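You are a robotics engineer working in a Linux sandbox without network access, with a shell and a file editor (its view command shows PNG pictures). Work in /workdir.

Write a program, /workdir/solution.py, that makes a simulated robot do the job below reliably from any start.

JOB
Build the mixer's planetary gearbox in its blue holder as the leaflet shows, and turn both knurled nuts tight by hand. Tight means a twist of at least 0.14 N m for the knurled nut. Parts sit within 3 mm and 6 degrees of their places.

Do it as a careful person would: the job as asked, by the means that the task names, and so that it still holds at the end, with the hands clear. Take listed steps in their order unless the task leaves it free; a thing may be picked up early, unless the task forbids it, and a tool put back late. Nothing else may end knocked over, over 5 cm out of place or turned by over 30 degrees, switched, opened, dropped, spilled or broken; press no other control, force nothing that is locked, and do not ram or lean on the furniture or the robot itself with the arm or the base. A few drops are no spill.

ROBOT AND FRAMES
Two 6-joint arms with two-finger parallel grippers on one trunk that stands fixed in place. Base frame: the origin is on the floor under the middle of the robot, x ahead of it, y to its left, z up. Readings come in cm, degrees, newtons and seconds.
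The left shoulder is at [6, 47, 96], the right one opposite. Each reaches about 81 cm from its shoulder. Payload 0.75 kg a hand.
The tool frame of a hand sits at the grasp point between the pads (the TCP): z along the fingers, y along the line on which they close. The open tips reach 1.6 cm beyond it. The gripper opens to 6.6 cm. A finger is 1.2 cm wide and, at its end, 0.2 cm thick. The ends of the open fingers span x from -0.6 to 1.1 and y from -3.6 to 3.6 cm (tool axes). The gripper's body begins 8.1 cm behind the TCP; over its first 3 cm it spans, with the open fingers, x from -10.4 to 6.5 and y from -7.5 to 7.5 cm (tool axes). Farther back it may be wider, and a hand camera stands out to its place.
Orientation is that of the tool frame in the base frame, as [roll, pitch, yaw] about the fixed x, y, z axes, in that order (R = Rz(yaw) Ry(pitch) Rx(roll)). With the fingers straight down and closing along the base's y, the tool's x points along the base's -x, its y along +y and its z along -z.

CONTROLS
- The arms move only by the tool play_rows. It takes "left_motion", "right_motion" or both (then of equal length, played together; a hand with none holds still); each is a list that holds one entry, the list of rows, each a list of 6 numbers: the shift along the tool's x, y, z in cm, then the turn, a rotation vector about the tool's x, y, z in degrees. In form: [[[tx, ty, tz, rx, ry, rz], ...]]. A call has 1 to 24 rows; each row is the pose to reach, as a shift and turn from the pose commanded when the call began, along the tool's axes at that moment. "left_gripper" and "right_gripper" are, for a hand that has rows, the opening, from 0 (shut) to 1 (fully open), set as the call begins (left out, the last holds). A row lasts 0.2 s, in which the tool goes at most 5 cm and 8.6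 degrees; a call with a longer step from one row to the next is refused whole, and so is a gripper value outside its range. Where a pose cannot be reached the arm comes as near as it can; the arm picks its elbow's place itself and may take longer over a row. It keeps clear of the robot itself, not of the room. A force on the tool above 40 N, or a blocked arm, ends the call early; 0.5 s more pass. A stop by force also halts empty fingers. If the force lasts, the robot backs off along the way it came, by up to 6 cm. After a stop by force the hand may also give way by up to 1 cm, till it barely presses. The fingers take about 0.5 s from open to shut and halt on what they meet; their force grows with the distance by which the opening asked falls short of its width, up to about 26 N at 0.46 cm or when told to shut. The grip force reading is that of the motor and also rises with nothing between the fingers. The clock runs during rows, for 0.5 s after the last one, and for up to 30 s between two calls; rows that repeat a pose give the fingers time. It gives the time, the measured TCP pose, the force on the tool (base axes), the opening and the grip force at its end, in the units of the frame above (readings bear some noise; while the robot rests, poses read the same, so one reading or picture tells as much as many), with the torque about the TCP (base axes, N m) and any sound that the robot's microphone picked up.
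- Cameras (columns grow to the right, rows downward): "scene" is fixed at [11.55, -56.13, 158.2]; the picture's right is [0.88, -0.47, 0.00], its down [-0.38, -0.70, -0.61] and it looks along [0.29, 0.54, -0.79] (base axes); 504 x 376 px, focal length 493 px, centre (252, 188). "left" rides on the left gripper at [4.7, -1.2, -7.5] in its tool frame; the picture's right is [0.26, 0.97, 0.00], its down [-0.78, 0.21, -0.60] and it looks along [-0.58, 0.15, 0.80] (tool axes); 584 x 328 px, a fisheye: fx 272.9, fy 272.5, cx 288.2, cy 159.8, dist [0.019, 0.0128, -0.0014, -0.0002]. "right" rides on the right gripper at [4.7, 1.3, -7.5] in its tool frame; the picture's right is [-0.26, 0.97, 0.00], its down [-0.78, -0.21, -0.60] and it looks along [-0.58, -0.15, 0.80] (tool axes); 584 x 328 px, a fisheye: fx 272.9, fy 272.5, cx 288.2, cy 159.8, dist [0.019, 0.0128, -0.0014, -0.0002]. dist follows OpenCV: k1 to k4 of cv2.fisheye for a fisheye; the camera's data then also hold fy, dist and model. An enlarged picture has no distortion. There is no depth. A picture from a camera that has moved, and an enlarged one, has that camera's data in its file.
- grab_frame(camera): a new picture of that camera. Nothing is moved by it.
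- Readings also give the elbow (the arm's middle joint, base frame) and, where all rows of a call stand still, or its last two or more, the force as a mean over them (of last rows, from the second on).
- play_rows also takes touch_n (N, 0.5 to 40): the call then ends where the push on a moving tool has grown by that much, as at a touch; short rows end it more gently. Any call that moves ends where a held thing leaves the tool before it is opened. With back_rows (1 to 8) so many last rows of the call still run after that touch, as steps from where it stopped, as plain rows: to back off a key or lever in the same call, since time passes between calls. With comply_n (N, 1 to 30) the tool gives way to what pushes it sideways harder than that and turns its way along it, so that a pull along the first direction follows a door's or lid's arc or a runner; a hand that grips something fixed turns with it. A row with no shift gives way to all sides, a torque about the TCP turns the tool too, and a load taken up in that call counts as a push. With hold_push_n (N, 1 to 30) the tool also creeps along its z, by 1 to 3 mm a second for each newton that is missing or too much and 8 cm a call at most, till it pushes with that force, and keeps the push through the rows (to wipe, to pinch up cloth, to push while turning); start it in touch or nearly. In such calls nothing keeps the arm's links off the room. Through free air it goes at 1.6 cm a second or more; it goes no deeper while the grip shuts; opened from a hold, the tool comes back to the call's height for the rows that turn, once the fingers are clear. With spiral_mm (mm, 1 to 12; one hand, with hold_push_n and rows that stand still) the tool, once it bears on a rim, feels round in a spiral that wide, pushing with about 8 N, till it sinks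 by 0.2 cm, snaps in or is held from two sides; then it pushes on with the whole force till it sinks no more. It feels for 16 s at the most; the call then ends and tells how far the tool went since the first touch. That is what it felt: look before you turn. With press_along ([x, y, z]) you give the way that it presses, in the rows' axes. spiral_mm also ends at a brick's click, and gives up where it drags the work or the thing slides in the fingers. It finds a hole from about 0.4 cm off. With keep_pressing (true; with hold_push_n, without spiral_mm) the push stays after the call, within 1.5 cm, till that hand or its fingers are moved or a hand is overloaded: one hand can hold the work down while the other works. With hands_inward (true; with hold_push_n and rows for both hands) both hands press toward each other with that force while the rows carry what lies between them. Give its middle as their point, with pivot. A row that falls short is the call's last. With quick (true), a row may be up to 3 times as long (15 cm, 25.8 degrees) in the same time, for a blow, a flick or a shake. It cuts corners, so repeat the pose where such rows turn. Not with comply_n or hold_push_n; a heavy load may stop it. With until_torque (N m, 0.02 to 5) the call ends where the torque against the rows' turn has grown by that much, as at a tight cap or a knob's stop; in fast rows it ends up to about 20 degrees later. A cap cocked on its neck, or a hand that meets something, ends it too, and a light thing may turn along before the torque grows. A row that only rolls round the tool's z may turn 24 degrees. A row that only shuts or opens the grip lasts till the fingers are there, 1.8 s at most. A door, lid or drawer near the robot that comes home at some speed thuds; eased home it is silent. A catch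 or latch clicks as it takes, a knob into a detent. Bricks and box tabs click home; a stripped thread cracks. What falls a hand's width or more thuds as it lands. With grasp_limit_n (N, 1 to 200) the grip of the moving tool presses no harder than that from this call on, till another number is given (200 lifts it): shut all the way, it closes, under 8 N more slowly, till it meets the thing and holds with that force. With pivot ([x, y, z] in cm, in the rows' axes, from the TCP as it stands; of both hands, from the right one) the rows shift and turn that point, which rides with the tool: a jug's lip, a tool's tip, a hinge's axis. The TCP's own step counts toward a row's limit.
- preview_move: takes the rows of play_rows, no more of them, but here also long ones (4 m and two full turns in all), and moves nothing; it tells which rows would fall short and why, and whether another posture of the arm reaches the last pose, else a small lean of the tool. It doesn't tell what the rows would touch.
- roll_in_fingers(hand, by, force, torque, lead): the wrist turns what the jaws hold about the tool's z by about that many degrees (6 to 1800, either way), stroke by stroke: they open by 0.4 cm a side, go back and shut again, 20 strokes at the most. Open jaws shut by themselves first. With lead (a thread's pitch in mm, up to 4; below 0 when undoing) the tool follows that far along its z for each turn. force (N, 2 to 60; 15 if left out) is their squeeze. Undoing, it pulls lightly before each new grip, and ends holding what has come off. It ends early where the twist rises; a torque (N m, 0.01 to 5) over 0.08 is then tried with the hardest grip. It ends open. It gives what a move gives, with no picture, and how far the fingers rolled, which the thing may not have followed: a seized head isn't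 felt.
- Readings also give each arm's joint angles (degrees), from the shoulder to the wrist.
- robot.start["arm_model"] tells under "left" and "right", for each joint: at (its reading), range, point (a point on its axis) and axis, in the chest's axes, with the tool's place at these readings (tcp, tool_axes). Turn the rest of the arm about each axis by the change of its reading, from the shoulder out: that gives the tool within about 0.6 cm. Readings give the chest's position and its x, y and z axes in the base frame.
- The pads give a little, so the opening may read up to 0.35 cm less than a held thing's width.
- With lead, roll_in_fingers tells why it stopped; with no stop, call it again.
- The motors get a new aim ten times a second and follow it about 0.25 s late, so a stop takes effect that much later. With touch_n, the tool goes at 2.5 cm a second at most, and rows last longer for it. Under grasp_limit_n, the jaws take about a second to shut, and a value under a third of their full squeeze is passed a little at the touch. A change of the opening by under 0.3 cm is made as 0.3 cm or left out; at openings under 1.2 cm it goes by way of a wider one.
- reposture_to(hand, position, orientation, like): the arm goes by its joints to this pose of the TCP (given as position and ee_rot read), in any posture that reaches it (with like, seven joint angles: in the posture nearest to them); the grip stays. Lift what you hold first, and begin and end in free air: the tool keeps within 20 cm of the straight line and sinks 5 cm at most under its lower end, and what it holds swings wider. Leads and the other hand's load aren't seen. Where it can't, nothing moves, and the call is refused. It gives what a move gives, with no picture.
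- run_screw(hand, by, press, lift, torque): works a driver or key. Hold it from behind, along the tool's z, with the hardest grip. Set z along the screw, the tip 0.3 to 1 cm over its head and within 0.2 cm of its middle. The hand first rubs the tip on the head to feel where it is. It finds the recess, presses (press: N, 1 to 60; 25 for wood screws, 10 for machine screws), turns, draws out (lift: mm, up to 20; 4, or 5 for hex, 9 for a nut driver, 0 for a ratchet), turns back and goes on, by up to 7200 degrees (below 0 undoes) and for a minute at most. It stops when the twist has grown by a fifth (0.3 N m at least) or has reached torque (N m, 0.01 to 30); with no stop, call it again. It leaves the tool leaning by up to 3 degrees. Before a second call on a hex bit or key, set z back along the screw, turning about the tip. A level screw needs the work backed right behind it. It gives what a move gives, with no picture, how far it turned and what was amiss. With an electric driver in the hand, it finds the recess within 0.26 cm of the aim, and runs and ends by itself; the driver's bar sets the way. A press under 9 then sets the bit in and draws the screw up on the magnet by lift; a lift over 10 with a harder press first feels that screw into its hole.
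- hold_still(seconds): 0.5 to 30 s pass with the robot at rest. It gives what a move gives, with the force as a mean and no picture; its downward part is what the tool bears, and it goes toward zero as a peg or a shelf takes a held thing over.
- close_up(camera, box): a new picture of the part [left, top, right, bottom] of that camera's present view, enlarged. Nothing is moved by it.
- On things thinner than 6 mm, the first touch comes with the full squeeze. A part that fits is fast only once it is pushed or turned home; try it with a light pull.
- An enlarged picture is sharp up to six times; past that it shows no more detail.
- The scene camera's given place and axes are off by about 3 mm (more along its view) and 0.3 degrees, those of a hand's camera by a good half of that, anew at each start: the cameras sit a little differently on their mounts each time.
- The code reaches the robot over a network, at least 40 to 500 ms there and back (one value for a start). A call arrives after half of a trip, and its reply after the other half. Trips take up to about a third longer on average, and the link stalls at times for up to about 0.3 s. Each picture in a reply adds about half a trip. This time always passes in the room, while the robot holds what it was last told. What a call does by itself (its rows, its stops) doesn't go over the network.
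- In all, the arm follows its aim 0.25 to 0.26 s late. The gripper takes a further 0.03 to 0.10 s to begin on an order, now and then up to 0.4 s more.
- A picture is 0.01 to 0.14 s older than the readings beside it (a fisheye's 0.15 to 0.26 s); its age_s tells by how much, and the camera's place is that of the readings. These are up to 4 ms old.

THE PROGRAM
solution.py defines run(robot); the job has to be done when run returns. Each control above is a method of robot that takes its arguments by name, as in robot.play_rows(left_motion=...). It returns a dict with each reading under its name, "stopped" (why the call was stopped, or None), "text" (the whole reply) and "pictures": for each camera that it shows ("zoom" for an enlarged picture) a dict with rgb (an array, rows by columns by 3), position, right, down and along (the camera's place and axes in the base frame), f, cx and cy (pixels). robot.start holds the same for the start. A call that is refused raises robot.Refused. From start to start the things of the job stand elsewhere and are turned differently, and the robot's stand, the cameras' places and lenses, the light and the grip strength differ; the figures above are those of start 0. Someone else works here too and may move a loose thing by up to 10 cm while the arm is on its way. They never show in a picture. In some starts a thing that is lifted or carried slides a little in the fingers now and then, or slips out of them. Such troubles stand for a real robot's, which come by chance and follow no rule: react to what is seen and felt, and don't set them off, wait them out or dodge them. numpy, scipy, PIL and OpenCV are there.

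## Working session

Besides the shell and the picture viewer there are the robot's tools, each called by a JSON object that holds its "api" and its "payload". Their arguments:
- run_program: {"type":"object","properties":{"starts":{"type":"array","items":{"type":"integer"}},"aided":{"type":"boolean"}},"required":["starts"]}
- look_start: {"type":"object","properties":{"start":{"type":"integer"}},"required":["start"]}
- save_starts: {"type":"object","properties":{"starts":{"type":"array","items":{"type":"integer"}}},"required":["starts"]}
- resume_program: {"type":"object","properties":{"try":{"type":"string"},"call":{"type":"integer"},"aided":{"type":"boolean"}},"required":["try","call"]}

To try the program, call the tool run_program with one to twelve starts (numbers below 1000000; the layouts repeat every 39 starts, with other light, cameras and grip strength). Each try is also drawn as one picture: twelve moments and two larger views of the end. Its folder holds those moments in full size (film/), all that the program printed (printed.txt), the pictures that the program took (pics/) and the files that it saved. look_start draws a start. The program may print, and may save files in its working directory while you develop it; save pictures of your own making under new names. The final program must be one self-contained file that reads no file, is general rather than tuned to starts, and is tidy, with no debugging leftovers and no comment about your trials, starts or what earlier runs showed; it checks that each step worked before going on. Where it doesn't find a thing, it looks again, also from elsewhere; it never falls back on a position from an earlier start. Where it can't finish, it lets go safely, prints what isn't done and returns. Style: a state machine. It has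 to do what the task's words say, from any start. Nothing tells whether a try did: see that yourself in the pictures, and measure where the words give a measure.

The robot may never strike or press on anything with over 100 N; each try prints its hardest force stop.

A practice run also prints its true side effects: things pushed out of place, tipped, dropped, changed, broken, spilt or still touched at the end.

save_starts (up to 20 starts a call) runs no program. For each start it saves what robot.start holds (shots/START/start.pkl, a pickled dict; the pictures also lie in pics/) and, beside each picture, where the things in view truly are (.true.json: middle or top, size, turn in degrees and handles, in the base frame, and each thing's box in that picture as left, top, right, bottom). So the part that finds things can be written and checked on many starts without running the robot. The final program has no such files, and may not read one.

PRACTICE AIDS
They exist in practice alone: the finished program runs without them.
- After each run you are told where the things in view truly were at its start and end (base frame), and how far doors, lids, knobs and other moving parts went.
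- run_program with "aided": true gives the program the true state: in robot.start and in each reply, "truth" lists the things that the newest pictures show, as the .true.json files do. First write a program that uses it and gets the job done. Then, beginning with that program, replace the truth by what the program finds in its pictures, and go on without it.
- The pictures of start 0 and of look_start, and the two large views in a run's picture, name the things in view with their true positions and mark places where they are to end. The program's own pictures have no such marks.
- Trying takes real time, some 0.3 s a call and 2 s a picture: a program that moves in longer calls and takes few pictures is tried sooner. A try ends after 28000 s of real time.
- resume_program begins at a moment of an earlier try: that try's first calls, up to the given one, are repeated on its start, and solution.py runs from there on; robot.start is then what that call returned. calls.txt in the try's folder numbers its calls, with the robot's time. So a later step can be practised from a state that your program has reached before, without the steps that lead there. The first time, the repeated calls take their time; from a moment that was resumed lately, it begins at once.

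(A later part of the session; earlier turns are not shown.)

```bash
cd /workdir; cat src/c_view.py src/d_parts.py
```

```text
# ----------------------------------------------------------------------------------------------
# Pictures, and fitting shapes to their edges.
# ----------------------------------------------------------------------------------------------

CLIPPED = 249


def camera_frame(picture):
    axes = np.stack([picture["right"], picture["down"], picture["along"]], 1)
    return pose(picture["position"], Rotation.from_matrix(axes).as_matrix())


def tint_of(rgb):
    """How much redder and bluer than green pixels are, and how light, as logarithms."""
    red, green, blue = np.moveaxis(np.log(rgb + 8), -1, 0)
    return np.stack([red - green, blue - green, green], -1)


class View:
    """A picture with its lens, the camera's best known pose, and the tint that it gives the bench."""

    def __init__(self, picture, frame=None, bench=None):
        self.rgb = np.asarray(picture["rgb"])
        self.frame = camera_frame(picture) if frame is None else frame
        self.focal = np.array([picture["f"], picture.get("fy", picture["f"])])
        self.centre = np.array([picture["cx"], picture["cy"]]) - 0.5
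        self.fisheye = picture["dist"] if picture.get("model") == "fisheye" else None
        self.size = np.array(self.rgb.shape[1::-1])
        self.blockers = []
        self.grains = {}
        self.smooth = cv2.GaussianBlur(self.rgb.astype(np.float32), (0, 0), 0.8)
        self.bench = self.find_bench_tint() if bench is None else bench

    @property
    def eye(self):
        return self.frame[:3, 3]

    def find_bench_tint(self):
        """The commonest tint among the lighter pixels that show the middle of the bench."""
        places = np.stack(np.meshgrid(np.arange(36, 55), np.arange(-40, 23), BENCH), -1).reshape(-1, 3)
        rgb = self.sample(self.project(places)[None])[0][self.sees(places)]
        tints = tint_of(rgb[rgb.max(1) < CLIPPED])
        if len(tints) < 50:
            return np.array([-0.18, -0.18, 5.1])
        tints = tints[tints[:, 2] > np.percentile(tints[:, 2], 90) - 0.6]
        alike = length(tints[:, None, :2] - tints[:, :2]) < 0.05
        return np.median(tints[alike[alike.sum(1).argmax()]], 0)

    def tint(self):
        """How much redder and bluer than the green bench each pixel is, and how much lighter."""
        rgb = self.smooth.copy()
        only_green = (rgb[..., 1] >= CLIPPED) & (rgb[..., ::2] < CLIPPED).all(-1)
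        unclipped = ((rgb[..., ::2] + 8) / np.exp(self.bench[:2])).min(-1) - 8
        rgb[only_green, 1] = np.maximum(rgb[..., 1], unclipped)[only_green]
        tint = tint_of(rgb) - self.bench
        greenish = (length(tint[..., :2]) < 0.1) & (tint[..., 2] > -0.8)
        return tint - (np.median(tint[greenish], 0) if greenish.mean() > 0.02 else 0)

    def colours(self):
        redder, bluer, lighter = np.moveaxis(self.tint, 2, 0)
        blurred = cv2.GaussianBlur(lighter, (0, 0), 1)
        plain = np.hypot(*np.gradient(blurred)) < 0.04
        red = redder + np.minimum(bluer, 0) > 0.38
        return {"green": (np.hypot(redder, bluer) < 0.1) & plain,
                "blue": (bluer > 0.15) & (bluer > redder + 0.1),
                "red": red,
                "bronze": (redder - bluer > 0.4) & ~red,
                "black": lighter < -0.5}

    def has_colour(self, colour, shape, frame, others=(), strict=True):
        """Whether a body's pixels go with this colour. Steel may mirror something dark, so it is only
        told from black if strict."""
        pixels = self.grid[0][self.covered_by(shape, frame)]
        level = carry(frame, shape.skin.mean(0))[2]
        x, y = pixels[self.sees(self.on_level(pixels, level), others)].T
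        if not len(x):
            return False
        for hue, share in (("red", 0.15), ("bronze", 0.13), ("blue", 0.5)):
            if self.colours[hue][y, x].mean() > share:
                return colour == hue
        lighter = np.median(self.tint[y, x, 2])
        if colour == "steel":
            return not strict or lighter > -0.78
        return colour == "black" and (not strict or lighter < -0.4)

    def grid(self):
        """Pixels spread over the picture, and the places on the bench's level that they show."""
        step = 1 if self.fisheye is not None else 2
        pixels = np.stack(np.meshgrid(*(np.arange(0, size, step) for size in self.size)), -1)
        return pixels, self.on_level(pixels, BENCH)

    def covered_by(self, shape, frame, grow=0.0):
        """Which pixels of the grid show this body."""
        pixels, places = self.grid
        outline = self.project(carry(frame, shape.skin))
        margin = 2 + 1.5 * grow * self.scale(frame[:3, 3])
        near = ((pixels > outline.min(0) - margin) & (pixels < outline.max(0) + margin)).all(-1)
        back, beyond = inverse(frame), 2 * places[near] - self.eye
        near[near] = shape.hides(carry(back, beyond), carry(back, self.eye), grow)
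        return near

    def project(self, points):
        local = (np.asarray(points, float) - self.eye) @ self.frame[:3, :3]
        if self.fisheye is None:
            return local[..., :2] / np.maximum(local[..., 2:], 1e-3) * self.focal + self.centre
        out = length(local[..., :2])[..., None] + 1e-9
        angle = np.arctan2(out, local[..., 2:])
        bent = angle * np.polyval([*self.fisheye[::-1], 1], angle ** 2)
        return local[..., :2] / out * bent * self.focal + self.centre

    def rays(self, pixels):
        flat = (np.asarray(pixels, float) - self.centre) / self.focal
        if self.fisheye is not None:
            bent = angle = length(flat)[..., None] + 1e-9
            for _ in range(6):
                angle = bent / np.polyval([*self.fisheye[::-1], 1], angle ** 2)
            flat = flat / bent * np.tan(np.minimum(angle, 1.5))
        return unit(np.concatenate([flat, np.ones_like(flat[..., :1])], -1)) @ self.frame[:3, :3].T

    def on_level(self, pixels, z):
        rays = self.rays(pixels)
        return self.eye + rays * ((z - self.eye[2]) / np.minimum(rays[..., 2:], -1e-3))

    def inside(self, pixels, margin=0):
        return ((pixels >= margin) & (pixels <= self.size - 1 - margin)).all(-1)

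    def scale(self, point):
        """Pixels to the cm at a point."""
        across = unit(np.cross(point - self.eye, self.frame[:3, 1]))
        return length(self.project(point + 0.1 * across) - self.project(point)) * 10

    def box_round(self, point, radius):
        """The square of the picture that shows what lies round a point."""
        half = np.clip(radius * self.scale(point), self.size[0] / 12, self.size[1] / 2)
        middle = np.clip(self.project(point), half, self.size - half)
        return [*(middle - half).tolist(), *(middle + half).tolist()]

    def sample(self, pixels, image=None):
        pixels = np.asarray(pixels, np.float32)
        return cv2.remap(self.smooth if image is None else image, pixels[..., 0], pixels[..., 1],
                         cv2.INTER_LINEAR, borderMode=cv2.BORDER_REPLICATE)

    def sees(self, points, others=()):
        """Which points are in the picture and behind nothing."""
        seen = self.inside(self.project(points), 3)
        for shape, frame, grow in [*others, *self.blockers]:
            back = inverse(frame)
            seen[seen] = ~shape.hides(carry(back, points[seen]), carry(back, self.eye), grow)
        return seen

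    def edges(self, bodies, others=()):
        """Points of the bodies' visible edges, their pixels, and the edges' normals there."""
        points, tangents = [], []
        for shape, frame in bodies:
            local, along = shape.edges(carry(inverse(frame), self.eye))
            points.append(carry(frame, local))
            tangents.append(along @ frame[:3, :3].T)
        points, tangents = np.vstack(points), np.vstack(tangents)
        seen = self.sees(points, [(*body, -0.012) for body in bodies] + list(others))
        seen &= np.abs((unit(points - self.eye) * tangents).sum(1)) < 0.97
        points, tangents = points[seen], tangents[seen]
        pixels = self.project(points)
        along = unit(self.project(points + 0.01 * tangents) - pixels)
        return points, pixels, along[:, ::-1] * (1, -1)

    def steps_across(self, pixels, normals, reach):
        """Where the colour steps along each normal within so many pixels, and how clearly."""
        offsets = np.arange(-reach - 2.0, reach + 2.5)
        sideways = normals[:, ::-1] * (1, -1)
        middle = pixels[:, None] + normals[:, None] * offsets[:, None]
        left, centre, right = (self.sample(middle + k * sideways[:, None]) for k in (-1.5, 0, 1.5))
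        profile = (left + centre + right) / 3
        slope = length(profile[:, 2:] - profile[:, :-2]) / 2
        drift = length(right - left)[:, 2:-2] / 3
        before, here, after = slope[:, :-2], slope[:, 1:-1], slope[:, 2:]
        peak = (here > before) & (here >= after) & self.inside(middle[:, 2:-2], 2)
        place = offsets[2:-2] + 0.5 * (before - after) / np.minimum(before - 2 * here + after, -1e-6)
        clarity = here ** 2 / (here ** 2 + 25 + 4 * drift ** 2)
        return np.where(peak, place, 0), np.where(peak, clarity, 0)

    def grain_of(self, shrink):
        """The direction of the edges, as a doubled angle, in the picture made smaller."""
        if shrink not in self.grains:
            small = cv2.resize(cv2.GaussianBlur(self.smooth, (0, 0), 0.6 * shrink), None,
                               fx=1 / shrink, fy=1 / shrink, interpolation=cv2.INTER_LINEAR)
            across, down = (cv2.Sobel(small, cv2.CV_32F, 1 - k, k) / 8 for k in (0, 1))
            xx, yy, xy = (across ** 2).sum(2), (down ** 2).sum(2), (across * down).sum(2)
            self.grains[shrink] = np.stack([xx - yy, 2 * xy]) / (xx + yy + 20)
        return self.grains[shrink]

    def best_shift(self, bodies, reach, others=(), grain=0.06):
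        """The shift in pixels, within reach (cm), that lays the bodies' edges on the picture's."""
        points, pixels, normals = self.edges(bodies, others)
        if len(points) < 8:
            return np.zeros(2), 0.0
        scale = self.scale(points.mean(0))
        shrink = max(1.0, round(2 * grain * scale) / 2)
        span = int(np.ceil(reach * scale / shrink))
        grain = self.grain_of(shrink)
        cells = np.round((pixels + 0.5) / shrink + 0.5).astype(int)
        cells = np.clip(cells, 0, np.array(grain.shape[:0:-1]) + 1)
        grain = np.pad(grain, ((0, 0), (span + 1, span + 1), (span + 1, span + 1)))
        doubled = np.stack([normals[:, 0] ** 2 - normals[:, 1] ** 2, 2 * normals.prod(1)], 1)
        score = np.zeros((2 * span + 1,) * 2, np.float32)
        for (x, y), (a, b) in zip(cells, doubled.astype(np.float32)):
            window = grain[:, y:y + 2 * span + 1, x:x + 2 * span + 1]
            score += a * window[0] + b * window[1]
        y, x = np.unravel_index(score.argmax(), score.shape)
        return (np.array([x, y]) - span) * shrink, float(score.max() / len(cells))


@dataclass
class Fit:
    motion: np.ndarray
    spread: np.ndarray
    match: float
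    count: int


def spread_of(shift, angle):
    """Covariance of a pose from its standard deviations of shift and of turn."""
    return np.diag(np.r_[np.broadcast_to(shift, 3), np.broadcast_to(angle, 3)] ** 2 + 1e-10)


def pixel_rates(view, points, pivot):
    """How the points' pixels follow a nudge about the pivot."""
    pixels = view.project(points)
    by_shift = np.stack([view.project(points + 0.01 * axis) - pixels for axis in np.eye(3)], 2) * 100
    by_turn = np.cross((points - pivot)[:, None], by_shift) * RAD
    return np.concatenate([by_shift, by_turn], 2)


def fit(views, bodies, pivot, spread, others=(), search=0.0, reach=0.2, grain=0.06):
    """Move the bodies as one, within the given spread, till their edges lie on the pictures'."""
    stiffness = np.linalg.inv(spread)
    step = np.zeros(6)

    def moved():
        return [(shape, nudge(step, pivot) @ frame) for shape, frame in bodies]

    if search:
        shift, _ = views[0].best_shift(bodies, search, others, grain)
        points = views[0].edges(bodies, others)[0]
        if len(points):
            rates = pixel_rates(views[0], points, pivot).reshape(-1, 6)
            weight = 10 / len(points)
            step = np.linalg.solve(weight * rates.T @ rates + stiffness,
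                                   weight * rates.T @ np.tile(shift, len(points)))
    information, matches = stiffness, np.zeros(0)
    for width in (reach, reach / 2, reach / 4):
        found = []
        for view in views:
            points, pixels, normals = view.edges(moved(), others)
            if len(points) >= 6:
                window = max(3, int(round(width * view.scale(points.mean(0)))))
                rates = np.einsum("nk,nkj->nj", normals, pixel_rates(view, points, pivot + step[:3]))
                found.append((rates, window, *view.steps_across(pixels, normals, window)))
        change = np.zeros(6)
        for share in (0.5, 0.5, 0.35, 0.35, 0.25, 0.25, 0.2):
            information, pull, matches = stiffness.copy(), -stiffness @ (step + change), [np.zeros(0)]
            for rates, window, places, clarity in found:
                blur = max(0.8, share * window)
                misses = places - (rates @ change)[:, None]
                likely = clarity * np.exp(-0.5 * (misses / blur) ** 2)
                likely /= likely.sum(1, keepdims=True) + 0.2
                trust = 1 / (4 * blur ** 2)
                information += trust * (rates.T * likely.sum(1)) @ rates
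                pull += trust * rates.T @ (likely * misses).sum(1)
                matches.append((clarity * (np.abs(misses) < 1.5)).max(1))
            change += np.linalg.solve(information, pull)
            matches = np.concatenate(matches)
        step = np.r_[step[:3] + change[:3], turn_of(turn(change[3:]) @ turn(step[3:]))]
    match = float(matches.mean()) if len(matches) else 0.0
    return Fit(nudge(step, pivot), np.linalg.inv(information), match, len(matches))


# ----------------------------------------------------------------------------------------------
# The holder and the parts. Each frame lies on the axis, at the bottom; ears lie along its y.
# ----------------------------------------------------------------------------------------------


def rectangle(x, y):
    return np.array([[x, y], [-x, y], [-x, -y], [x, -y]])


def holder_shape():
    shape = Shape(0.2).box((-4.2, 4.2), (-5.5, 5.5), (0, 0.6)).outline(rectangle(4.17, 5.46), 0.58)
    shape.outline(rectangle(2.65, 3.1), 3.6).outline(rectangle(2.65, 3.1), 0.6)
    shape.outline(rectangle(0.5, 2.8) - (3.45, 0), 0.65).circle(1.0, 2.36)
    for side in (-1, 1):
        shape.box((side * 1.9, side * 2.65), (-3.1, 3.1), (0, 3.6))
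        shape.box((-2.65, 2.65), (side * 2.35, side * 3.1), (0, 3.6))
        shape.line((side * 1.9, -3.1, 3.6), (side * 1.9, 3.1, 3.6))
        shape.line((-1.7, side * 2.35, 3.6), (1.7, side * 2.35, 3.6))
    for corner, bolt in zip(rectangle(2.65, 3.1), rectangle(3.4, 4.7)):
        shape.line((*corner, 0.6), (*corner, 3.6))
        shape.outline(heading(np.arange(6) * 60.0)[:, :2] * 0.425 + bolt, 0.9)
        shape.tube(0.37, 0, 0.9, at=bolt)
    return shape


def add_ears(shape, low, high, holes=True):
    for side, at in zip((-1, 1), STUDS):
        angles = np.arange(-135.0, 136, 15) + 90 * side
        shape.tube(0.62, low, high, 0.28 * holes, at).barrel(0.62, low, high, at)
        shape.circle(0.62, low, at, angles).circle(0.62, high, at, angles)
        shape.box((-0.35, 0.35), (side * 2.7, side * 3.1), (low, high))
        if holes:
            shape.circle(0.37, high, at)
    return shape


def housing_shape():
    shape = add_ears(Shape().drum(2.8, 1.4, 2.6, 1.62), 1.4, 2.6, holes=False)
    shape.tube(1.7, 0, 1.7, 0.82).circle(1.705, 2.6).circle(1.62, 1.7).circle(0.82, 1.7)
    for at in STUDS:
        shape.pin(0.245, 2.6, 7.52, at)
    return shape


def ring_shape(height):
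    return add_ears(Shape().drum(2.8, 0, height, 2.35), 0, height)


def cover_shape():
    shape = add_ears(Shape().drum(2.8, 0, 0.7, 0.55), 0, 0.7).drum(1.47, 0.7, 1.58, 1.12)
    return shape.circle(1.2, 1.58).circle(0.55, 0.88)


def carrier_shape(pins, low, high, top, *shaft):
    """The shaft is given by pieces: radius, lower and upper end."""
    shape = Shape(0.1).drum(2.15, low, high - 0.045).circle(2.105, high)
    for radius, lower, upper in shaft:
        shape.tube(radius, lower - 0.1, upper).barrel(radius, lower, upper).circle(radius + 0.01, lower)
    for at in pin_places(pins):
        shape.pin(0.29, high, top, at)
    return shape


def pin_places(count):
    return heading(np.arange(count) * 360 / count)[:, :2] * 1.5


def bearing_shape(radius, height, bore, seal):
    shape = Shape(0.08).drum(radius, 0, height - 0.04, bore).circle(bore, height - 0.04)
    for edge in (bore + 0.045, *seal, radius - 0.043):
        shape.circle(edge, height)
    return shape


def planet_shape(height):
    shape = Shape(0.06).tube(0.85, 0, height, 0.3).teeth(18, 0.96, 0.78, height)
    shape.circle(0.38, height).circle(0.31, height - 0.07).barrel(0.97, 0, height)
    return shape.circle(0.97, 0, angles=np.arange(18) * 20.0)


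def pinion_shape():
    shape = Shape(0.08).tube(0.55, 0, 1.0).teeth(12, 0.68, 0.48, 1.0).barrel(0.66, 0, 1.0)
    return shape.circle(0.66, 0, angles=np.arange(12) * 30.0).pin(0.39, 1.0, 3.8)


def nut_shape():
    ridges = np.arange(30) * 12.0
    shape = Shape(0.05).tube(0.89, 1.8, 1.9, 0.33).tube(0.94, 1.0, 1.81, 0.27).barrel(1.015, 1.0, 1.82)
    for (radius, half, z), way in itertools.product(((0.922, 0.034, 1.9), (0.977, 0.047, 1.83)), (-1, 1)):
        out, side = heading(ridges), heading(ridges + 90) * way
        shape.add(out * radius + side * half + UP * z, unit(out - 1.1 * side))
    shape.circle(1.015, 1.0, angles=ridges).circle(0.325, 1.9).circle(0.279, 1.84)
    return shape.tube(0.6, 0, 1.0).barrel(0.6, 0, 1.0).circle(0.6, 0)


def block_shape():
    corners = rectangle(2.28, 9.6)
    shape = Shape(0.25).box((-2.28, 2.28), (-9.6, 9.6), (0, 2.72)).outline(corners, 0).outline(corners, 2.72)
    return shape.circle(0.95, 2.72, (0, -6.5)).circle(0.95, 2.72, (0, 6.5))


@dataclass(eq=False)
class Kind:
    name: str
    shape: Shape
    colour: str
    height: float
    width: float  # between the fingers
    grip: float  # how low the fingertips come, above its bottom
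    period: float  # the turn after which it looks the same, 0 for any
    eared: bool = False
    reversible: bool = False
    lying: tuple = ()  # the tilts at which it rests when it has tipped over

    @property
    def size(self):
        return max(self.height, self.width + 2.5 * self.eared)

    @property
    def phases(self):
        """Turns to try, so that one of them lays its teeth about right."""
        return np.arange(3) * self.period / 3 if 0 < self.period <= 30 else [0]

    def least_match(self, frame):
        """Chance lays many edges of a small part that lies on its side, and few of a large one."""
        return 0.5 if not tipped(frame) else 0.55 if self.size < 4 else 0.43

    def middle(self, frame):
        return carry(frame, UP * self.height / 2)

    def heights(self, frame):
        """How high its lowest and its highest point lie."""
        return np.sort(carry(frame, self.shape.skin)[:, 2])[[0, -1]]


STUDS = np.array([[0, -3.42], [0, 3.42]])
HOLDER = holder_shape()
HOUSING = Kind("housing", housing_shape(), "steel", 7.5, 5.6, 1.6, 180, eared=True)
LARGE_BEARING = Kind("large bearing", bearing_shape(1.6, 0.9, 0.753, (0.957, 1.425)), "red",
                     0.9, 3.2, 0.45, 0, reversible=True)
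OUTPUT_CARRIER = Kind("output carrier", carrier_shape(4, 4.31, 4.85, 6.0, (0.67, 0.1, 1.5), (0.725, 1.52, 4.31)),
                      "steel", 6.0, 4.3, 4.0, 90, lying=(71,))
STEEL_PLANET = Kind("steel planet", planet_shape(1.2), "steel",
                    1.2, 1.8, 0.55, 20, reversible=True, lying=(90,))
TALL_RING = Kind("tall black ring gear", ring_shape(2.0), "black",
                 2.0, 5.6, 0.7, 180, eared=True, reversible=True)
BLACK_CARRIER = Kind("black planet carrier", carrier_shape(3, 1.36, 1.77, 2.6, (0.65, 0.1, 1.36)), "black",
                     2.6, 4.3, 1.25, 120, lying=(42,))
BRONZE_PLANET = Kind("bronze planet", planet_shape(0.9), "bronze",
                     0.9, 1.8, 0.3, 20, reversible=True, lying=(90,))
SHORT_RING = Kind("short bronze ring gear", ring_shape(1.4), "bronze",
                  1.4, 5.6, 0.3, 180, eared=True, reversible=True)
PINION = Kind("motor pinion", pinion_shape(), "steel", 3.8, 0.78, 2.8, 30, lying=(95,))
COVER = Kind("end cover", cover_shape(), "steel", 1.58, 5.6, 0.15, 180, eared=True)
SMALL_BEARING = Kind("small bearing", bearing_shape(1.1, 0.7, 0.4, (0.58, 0.985)), "red",
                     0.7, 2.2, 0.2, 0, reversible=True)
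NUT = Kind("knurled nut", nut_shape(), "bronze", 1.9, 2.0, 1.0, 12, lying=(90, 68))
BLOCK = Kind("wooden block", block_shape(), "bronze", 2.72, 19.2, 0, 180)
PARTS = [HOUSING, LARGE_BEARING, OUTPUT_CARRIER, STEEL_PLANET, TALL_RING, BLACK_CARRIER,
         BRONZE_PLANET, SHORT_RING, PINION, COVER, SMALL_BEARING, NUT]


# ----------------------------------------------------------------------------------------------
# The gripper, in the tool's frame.
# ----------------------------------------------------------------------------------------------

FULL_OPENING = 6.6
PINCH = np.array([0.41, 0, 1.15])
FINGER = [(1.6, -0.09, 0.91, 0, 0.18), (-1, -1.04, 1.42, 0.26, 1.35),
          (-4.5, -2.8, 2.0, 0.48, 2.9), (-8.1, -3.2, 2.9, 0.6, 3.6)]


@functools.lru_cache(maxsize=None)
def fingers(opening):
    """Both fingers, from their sections: height, least and most x, inner and outer y."""
    shape = Shape(0.08)
    for side in (-1, 1):
        sections = [np.array([(x, side * (opening / 2 + y), z) for x, y in
                              ((back, inner), (front, inner), (front, outer), (back, outer))])
                    for z, back, front, inner, outer in FINGER]
        for lower, upper in itertools.pairwise(sections):
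            shape.hull(np.vstack([lower, upper]))
        tip, above = sections[:2]
        shape.line(tip[0], tip[1]).line(tip[1], tip[2]).line(tip[0], above[0]).line(tip[2], above[2])
    return shape


def palm_shape():
    shape = Shape().box((-3.6, 3.6), (-7.5, 7.5), (-12, -8.1)).box((2, 6.7), (-3.6, 3.6), (-12, -6.9))
    shape.hull([(x, y, z) for y in (-2.4, 2.4)
                for x, z in ((-3, -8.1), (-10.5, -9.4), (-12, -12), (-9, -15), (-3, -15))])
    return shape.box((-4, 4), (-4, 4), (-24, -12))


PALM = palm_shape()
TIP_CORNERS = np.array([(x, 0, FINGER[0][0]) for x in FINGER[0][1:3]])
HAND_CORNERS = np.vstack([PINCH, *PALM.corners])
```

```bash
cd /workdir; sed -n 335,345p src/h_job.py; cat src/f_world.py
```

```text
                arm.correct(motion, view)
                for part, frame in zip(self.built, frames):
                    part.frame = pose([*frame[:2, 3], part.frame[2, 3]], yaw=yaw_of(frame))
                return view
        if search:
            raise Trouble("the gearbox does not look as it should")
        return view

    def carrying_to(self, goal, height):
        """The tool's pose that holds the part so high over its goal."""
        plan, kind = self.plan, self.plan.thing.kind
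# ----------------------------------------------------------------------------------------------
# What is known of the bench, and how the gripper gets at things on it.
# ----------------------------------------------------------------------------------------------

TRAVEL = BENCH + 13.5
DOWN = np.diag([-1.0, 1, -1])
WORK_AREA = ((-24, 24), (-43, 40))  # ahead of and to the left of the holder
CELL = 0.4


def leaflet_corners(foot, right, left):
    return [(foot + x, y, BENCH + z) for y in (right, left) for x, z in ((0, 0), (15, 27), (25, 0))]


@dataclass(eq=False)
class Thing:
    kind: Kind
    frame: np.ndarray
    fitted: bool = False
    set_aside: bool = False

    @property
    def body(self):
        return self.kind.shape, self.frame

    @property
    def middle(self):
        return self.kind.middle(self.frame)

    def clashes(self, other):
        """Whether the two cannot both be there."""
        apart = length((self.middle - other.middle)[:2])
        if self.kind is other.kind:
            return apart < max(1.7, 0.7 * self.kind.width)
        alike = abs(self.kind.height - other.kind.height) < 2 or tipped(self.frame) or tipped(other.frame)
        return apart < 1.2 and alike and BLOCK not in (self.kind, other.kind)


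class World:
    def __init__(self, holder):
        self.holder = holder
        self.things = []
        ahead, across = (np.arange(*ends, CELL) for ends in WORK_AREA)
        self.cells = np.stack(np.broadcast_arrays(ahead[:, None], across, 0), -1) + holder[:3, 3]
        self.green = np.zeros(self.cells.shape[:2], bool)
        self.bench = self.green.copy()
        self.raise_walls()

    def note_bench(self, view):
        """Take in where a view shows the bare bench."""
        green = view.sample(view.project(self.cells), view.colours["green"].astype(np.float32)) > 0.9
        green[green] = view.sees(self.cells[green])
        self.green |= ndimage.binary_opening(green)
        if self.green.any():
            rim = cv2.convexHull(np.argwhere(self.green)[:, ::-1].astype(np.int32))
            self.bench = cv2.fillConvexPoly(self.green.astype(np.uint8), rim, 1) > 0
        self.raise_walls()

    def raise_walls(self):
        """Leaflets stand in a row behind the holder, except where the bench was seen to go on."""
        xs, ys = self.cells[:, 0, 0], self.cells[0, :, 1]
        ends = np.where(self.green, xs[:, None], 0).max(0)[np.abs(ys - self.holder[1, 3]) < 14]
        foot = self.holder[0, 3] + np.clip(np.percentile(ends, 70) - self.holder[0, 3], 8.5, 11)
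        gaps = self.green[(xs > foot + 2.5) & (xs < foot + 11)].sum(0) > 1
        edges = np.r_[-150, ys, 150]
        self.leaflets, self.foot = Shape(), foot
        for run, in ndimage.find_objects(ndimage.label(~np.r_[False, gaps, False])[0]):
            right, left = edges[run][[0, -1]]
            if left - right > 9:
                self.leaflets.hull(leaflet_corners(foot, right, left))
        self.walls = Shape().box((0, 150), (-150, 150), (0, BENCH)).box((-40, 18), (-70, 70), (0, 89))
        for side in ((-150, ys[0]), (ys[-1], 150)):
            self.walls.box((xs[0], 150), side, (0, BENCH + 7))
        self.walls.hulls += self.leaflets.hulls

    def on_bench(self, places):
        cells = np.round((places[..., :2] - self.cells[0, 0, :2]) / CELL).astype(int) + 1
        rows, columns = np.moveaxis(np.clip(cells, 0, np.array(self.bench.shape) + 1), -1, 0)
        return np.pad(self.bench, 1)[rows, columns]

    def gearbox(self):
        return [(HOLDER, self.holder)] + [thing.body for thing in self.things if thing.fitted]

    def loose(self):
        return [thing for thing in self.things if not thing.fitted and thing.kind is not BLOCK]

    def in_holder(self, thing):
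        return length((thing.middle - self.holder[:3, 3])[:2]) < 4.5 and thing.frame[2, 3] > BENCH + 0.7

    def hinders(self, thing, wanted):
        """Whether a loose thing stands on a wanted one, or stands tall beside the holder."""
        if length((thing.middle - self.holder[:3, 3])[:2]) < 8 and thing.kind.heights(thing.frame)[1] > BENCH + 2.6:
            return True
        return not tipped(thing.frame) and self.support(thing.kind, thing.frame[:3, 3])[0] in wanted

    def bodies(self, but=None):
        return [(HOLDER, self.holder)] + [thing.body for thing in self.things if thing is not but]

    def enter(self, thing):
        """Note a loose thing, in the place of whatever was believed to lie there."""
        self.things = [other for other in self.things if other.fitted or not thing.clashes(other)] + [thing]

    def support(self, kind, place):
        """What a part that stands over this place rests on, if not the bench, and at what height."""
        for thing in self.things:
            x, y, _ = carry(inverse(thing.frame), place)
            if thing.kind is BLOCK and abs(x) < 2.3 and abs(y) < 9.6:
                return thing, BENCH + (2.0 if kind is BLACK_CARRIER else BLOCK.height)
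            if (thing.kind.reversible and not thing.fitted and kind.height > 2.5 and kind is not BLOCK
                    and math.hypot(x, y) < thing.kind.width / 2 + 0.1):
                return thing, thing.frame[2, 3] + thing.kind.height
        x, y, _ = carry(inverse(self.holder), place)
        return None, BENCH + 0.6 * (abs(x) < 4.3 and abs(y) < 5.6)

    def drop(self, kind, frame):
        """How far a part in this pose is above the bench, the holder's plate or the block."""
        skin = carry(frame, kind.shape.skin)
        floor = np.full(len(skin), BENCH)
        blocks = [(thing.frame, (2.3, 9.6), BLOCK.height) for thing in self.things if thing.kind is BLOCK]
        for base, half, height in [(self.holder, (4.2, 5.5), 0.6), *blocks]:
            over = (np.abs(carry(inverse(base), skin)[:, :2]) < np.array(half) - 0.2).all(1)
            floor[over & (height < 1 or over.mean() > 0.5)] = BENCH + height
        return (skin[:, 2] - floor).min()

    def obstacles(self, place, but=None):
        """Points on everything that stands round a place."""
        points = np.vstack([carry(frame, shape.skin) for shape, frame in self.bodies(but)])
        away = length(points[:, :2] - place[:2])
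        return points[(away < 22) & (points[:, 2] > place[2] - 2.5)]

    def clearance(self, tool, opening, points):
        """The gripper's room, less an allowance that grows with the distance from its tips."""
        hand = fingers(round(opening, 1))
        corners = np.vstack(hand.corners + PALM.corners)
        reach = length(corners - PINCH)
        corners = carry(tool, corners)
        room = (self.walls.distance(corners) - 0.07 * reach)[reach > opening / 2 + 2].min()
        local = carry(inverse(tool), points[points[:, 2] > corners[:, 2].min() - 0.03])
        allowance = 0.04 * np.maximum(1.6 - local[:, 2], 0)
        for shape, near in ((hand, (np.abs(local[:, 0]) < 4.2) & (local[:, 2] < 2.6)),
                            (PALM, local[:, 2] < -5.5)):
            near &= np.abs(local[:, 1]) < 8.5
            room = (shape.distance(local[near]) - allowance[near]).min(initial=room)
        return room


def grasp(kind, lean, yaw):
    """The tool's pose in the frame of a part that it holds. The fingers lean about the line on
    which they close: with the camera below them for a positive lean, else with it above."""
    rotation = about_z(yaw) @ about_y(-lean) @ DOWN
    to_corner = np.clip(lean / 75, -0.2, 0.2)
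    height = kind.grip + 0.5 * abs(math.cos(lean * RAD)) + (0.5 - abs(to_corner)) * abs(math.sin(lean * RAD))
    return pose(UP * height - rotation @ (PINCH + (to_corner, 0, 0)), rotation)


def tool_for(kind, frame, lean, yaw):
    """The tool's pose that holds a part in this pose, with the fingertips clear of what it lies on."""
    tool = (frame if kind.eared else unspun(frame)) @ grasp(kind, lean, yaw)
    if tipped(frame):
        return shifted(tool, UP * max(0, kind.heights(frame)[0] + 0.12 - carry(tool, TIP_CORNERS)[:, 2].min()))
    return tool


def squared(grip, kind):
    """Where the shutting pads bring a part that stands so in the tool's frame."""
    pinch = carry(grip, UP * (kind.grip + 0.3))
    tilt = np.cross(grip[:3, 2], grip[:3, 2] * (1, 0, 1)) / RAD
    return nudge(np.r_[0, -pinch[1], 0, tilt], pinch) @ grip


def stances(world, arm, thing, frame, opening, rise, leans=range(-50, 51, 5)):
    """The cost of each lean and yaw at which the arm can hold a part in this pose."""
    kind, costs = thing.kind, {}
    points = world.obstacles(carry(frame, UP * kind.grip), thing)
    if kind.eared:
        ears = length(kind.shape.skin[:, :2]) > kind.width / 2 + 0.15
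        points = np.vstack([points, carry(frame, kind.shape.skin[ears])])
    # Only under a wide part that lies on its side is there room for one finger to be the lower.
    yaws = [yaw for yaw in range(0, 360, 10) if not tipped(frame) or abs(wrap(yaw, 180)) <= 30 * (kind.width > 4)]
    for lean, yaw in itertools.product(leans, yaws):
        tool = tool_for(kind, frame, lean, yaw)
        strain = max(arm.strain(tool), arm.strain(shifted(tool, UP * rise)))
        if strain < 1:
            room = min(world.clearance(tool, width, points)
                       for width in {opening, kind.width if kind.eared else opening})
            if room > 0.03:
                costs[lean, yaw] = 2 * strain ** 2 + 12 * max(0, 0.6 - room) ** 2 + awkward(tool)
    return costs


def lean_of(tool):
    return math.atan2(-tool[2, 0], -tool[2, 2]) / RAD


def awkward(tool):
    """The camera sees best from straight above, and the fingers hold best when upright."""
    lean = lean_of(tool)
    return (((lean + 26) / 40) ** 2 + (lean / 32) ** 2) / 2 + 6 * tool[2, 1] ** 2


@dataclass
class Plan:
    arm: Arm
    thing: Thing
    goal: np.ndarray
    lean: float
    pick_yaw: float
    place_yaw: float
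    cost: float = 0.0
    fits: bool = False  # whether the part goes into the gearbox, or is only set aside

    def likeness(self, other):
        turns = wrap(np.array([self.pick_yaw - other.pick_yaw, self.place_yaw - other.place_yaw]))
        return (self.arm is other.arm) * np.exp(-((self.lean - other.lean) / 15) ** 2 - (turns / 40) ** 2).sum()


def cheapest(plans):
    return min(filter(None, plans), key=lambda plan: plan.cost, default=None)


def plan_transfer(world, arms, thing, start, goal, rise, failed, held=None):
    """The easiest way, unlike the failed ones, to take a part, unless it is held, to the goal."""
    kind, plans = thing.kind, []
    steepest = 110 if tipped(start) and tipped(goal) else 60 if tipped(start) else 50
    for arm in arms:
        if held:
            picks = {(held.lean, held.pick_yaw): 0}
        else:
            picks = stances(world, arm, thing, start, open_for(kind), 5, range(-steepest, steepest + 1, 5))
        places = stances(world, arm, thing, goal, kind.width + 0.5, rise, sorted({lean for lean, _ in picks}))
        for (lean, pick_yaw), (same, place_yaw) in itertools.product(picks, places):
            if lean == same and not (kind.eared and (pick_yaw - place_yaw) % 180):
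                plan = Plan(arm, thing, goal, lean, pick_yaw, place_yaw)
                plan.cost = picks[lean, pick_yaw] + places[lean, place_yaw] + sum(map(plan.likeness, failed))
                plans.append(plan)
    return cheapest(plans)


def roomy_places(world, thing):
    """Places on the bench, the best first, where a part has room round it."""
    free = world.bench.copy()
    free[world.cells[..., 0] > world.foot - 6] = False
    for shape, frame in world.bodies(thing):
        cells = np.round((carry(frame, shape.skin)[:, :2] - world.cells[0, 0, :2]) / CELL).astype(int)
        free[tuple(np.clip(cells, 0, np.array(free.shape) - 1).T)] = False
    room = ndimage.distance_transform_edt(np.pad(free, 1))[1:-1, 1:-1] * CELL - thing.kind.size / 2
    away = length((world.cells - world.holder[:3, 3])[..., :2])
    merit = np.where((room > 1.5) & (away > 11), np.minimum(room, 5) - away / 15, -np.inf)
    while merit.max() > -np.inf:
        place = world.cells[np.unravel_index(merit.argmax(), merit.shape)]
        merit[length(world.cells - place) < 6] = -np.inf
        yield place


def plan_aside(world, arms, thing, failed, held=None, onward=None):
    """A way to bring a part to a roomy place on the bench: upright, else leaning so that it falls
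    upright, else as it lies. With onward, only to poses for which that gives a further plan."""
    kind = thing.kind
    rounds = [[about_z(yaw) for yaw in ((0, 45, 90, 135) if kind.eared else (0,))]]
    if tipped(thing.frame) or held and abs(held.lean) > 30:
        tilt = 30 if kind.reversible else kind.lying[0] if kind.lying else 0
        rounds.append([about_z(yaw) @ about_y(tilt) for yaw in range(0, 360, 45)])
        if kind is OUTPUT_CARRIER and tipped(thing.frame):  # it hardly stands on its shaft
            rounds.reverse()
    for turns, place in itertools.product(rounds, list(itertools.islice(roomy_places(world, thing), 8))):
        plans = []
        for turned in turns:
            goal = pose(rotation=turned)
            goal = shifted(goal, place - kind.middle(goal) * (1, 1, 0) - UP * kind.heights(goal)[0])
            plan = plan_transfer(world, arms, thing, thing.frame, goal, 5, failed, held)
            if plan and onward:
                further = onward(thing, tilted_to(goal, 0, place) if kind.reversible else goal)
                plan = further and replace(plan, cost=plan.cost + further.cost)
            plans.append(plan)
        if any(plans):
            return cheapest(plans)
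    return None


@dataclass
class Stroke:
    """The clockwise way of the fingers round a nut."""

    arm: Arm
    lean: float
    first: float
    span: float
    depth: float  # how much lower than to carry it they grip
    opening: float  # on the way back
    cost: float
    drift: np.ndarray = field(default_factory=lambda: np.zeros(3))  # of the arm's readings, by its end

    def tool(self, nut, share=0.0, height=0.0):
        tool = tool_for(NUT, nut, self.lean, self.first - share * self.span)
        return shifted(tool, UP * (height - self.depth) + share * self.drift)

    def play(self, nut, start, end):
        self.arm.glide(self.arm.through(self.tool(nut, share) for share in np.linspace(start, end, 16)[1:]))


def plan_stroke(world, arms, nut, seat, spans, depth, opening, failed):
    """The longest easy stroke round a nut. A deep grip holds best with the fingers upright."""
    strokes = []
    for arm in arms:
        costs = stances(world, arm, nut, shifted(seat, -UP * depth), opening, 3)
        angles = {stance: arm.angles_for(tool_for(NUT, seat, *stance)) for stance in costs}
        for (lean, first), span in itertools.product(costs, spans):
            way = [(lean, yaw % 360) for yaw in range(first - span, first + 1, 10)]
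            worst = max(costs.get(stance, np.inf) for stance in way)
            if worst < np.inf and np.abs(np.diff([angles[stance] for stance in way], axis=0)).max() < 20:
                tried = sum(other.arm is arm and abs(other.lean - lean) < 12 for other in failed)
                cost = 300 / span + worst + tried + depth * (lean / 10) ** 2
                strokes.append(Stroke(arm, lean, first, span, depth, opening, cost))
    if not strokes:
        raise Trouble("there is no room to turn the nut")
    return cheapest(strokes)


def open_for(kind):
    return min(kind.width + 1.6, FULL_OPENING)


def lifted(arm, angles, level):
    """Raise the arm at its shoulder till the whole gripper is above a level."""
    angles = angles.copy()
    for _ in range(3):
        points = carry(arm.tool_at(angles), HAND_CORNERS)
        lowest = points[points[:, 2].argmin()]
        angles[SHOULDER] -= max(0, level - lowest[2]) / length((lowest - arm.chain.shoulder)[:2]) / RAD
    return angles


def drawn_back(arm, angles, foot):
    """Draw the arm back till the whole gripper is before the row of leaflets."""
    for _ in range(2):
        x, _, z = carry(arm.tool_at(angles), HAND_CORNERS).T
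        depth = (x - foot - (z - BENCH) * 15 / 27)[z < BENCH + 31].max(initial=-9) + 4
        if depth > 0:
            angles = angles + np.r_[np.linalg.solve(arm.chain.rates(angles)[:3, :3], (-depth, 0, 0)), 0, 0, 0]
    return angles


def travel(arm, target, foot, hang=0.0, **options):
    """Go over everything on the bench, and before the leaflets, to a pose."""
    start, (end,) = arm.angles, arm.through([target])
    count = int(np.abs(end - start).max() / 5) + 2
    over = [lifted(arm, angles, TRAVEL + hang) for angles in np.linspace(start, end, count)]
    path = [start, over[0], *(drawn_back(arm, angles, foot) for angles in over), over[-1], end]
    arm.glide([angles for pair in itertools.pairwise(path) for angles in np.linspace(*pair, 4)[1:]], **options)


def viewpoint(arm, point, lean, yaw, distance):
    """The tool's pose from which its camera sees a point just ahead of the fingertips."""
    rotation = about_z(yaw) @ about_y(-lean) @ DOWN
    eye = arm.mount[:3, 3]
    return pose(point - rotation @ (eye + unit(np.array([1.0, 0, 1.6]) - eye) * distance), rotation)


def bearing(arm, point):
    way = point - arm.chain.shoulder
    return math.atan2(way[1], way[0]) / RAD


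def find_viewpoint(world, arm, point, distance, lean, turned):
    """The viewpoint nearest to the wished lean and turn from the arm's own line, or None."""
    choices = sorted(itertools.product(range(-50, 51, 5), range(-90, 91, 10)),
                     key=lambda choice: math.hypot(choice[0] - lean, (choice[1] - turned) / 2))
    points = world.obstacles(point)
    for lean, turned in choices:
        tool = viewpoint(arm, point, lean, bearing(arm, point) + turned + 180 * (lean < 0), distance)
        if arm.strain(tool) < 0.7 and world.clearance(tool, FULL_OPENING, points) > 2.5:
            return tool
    return None
```

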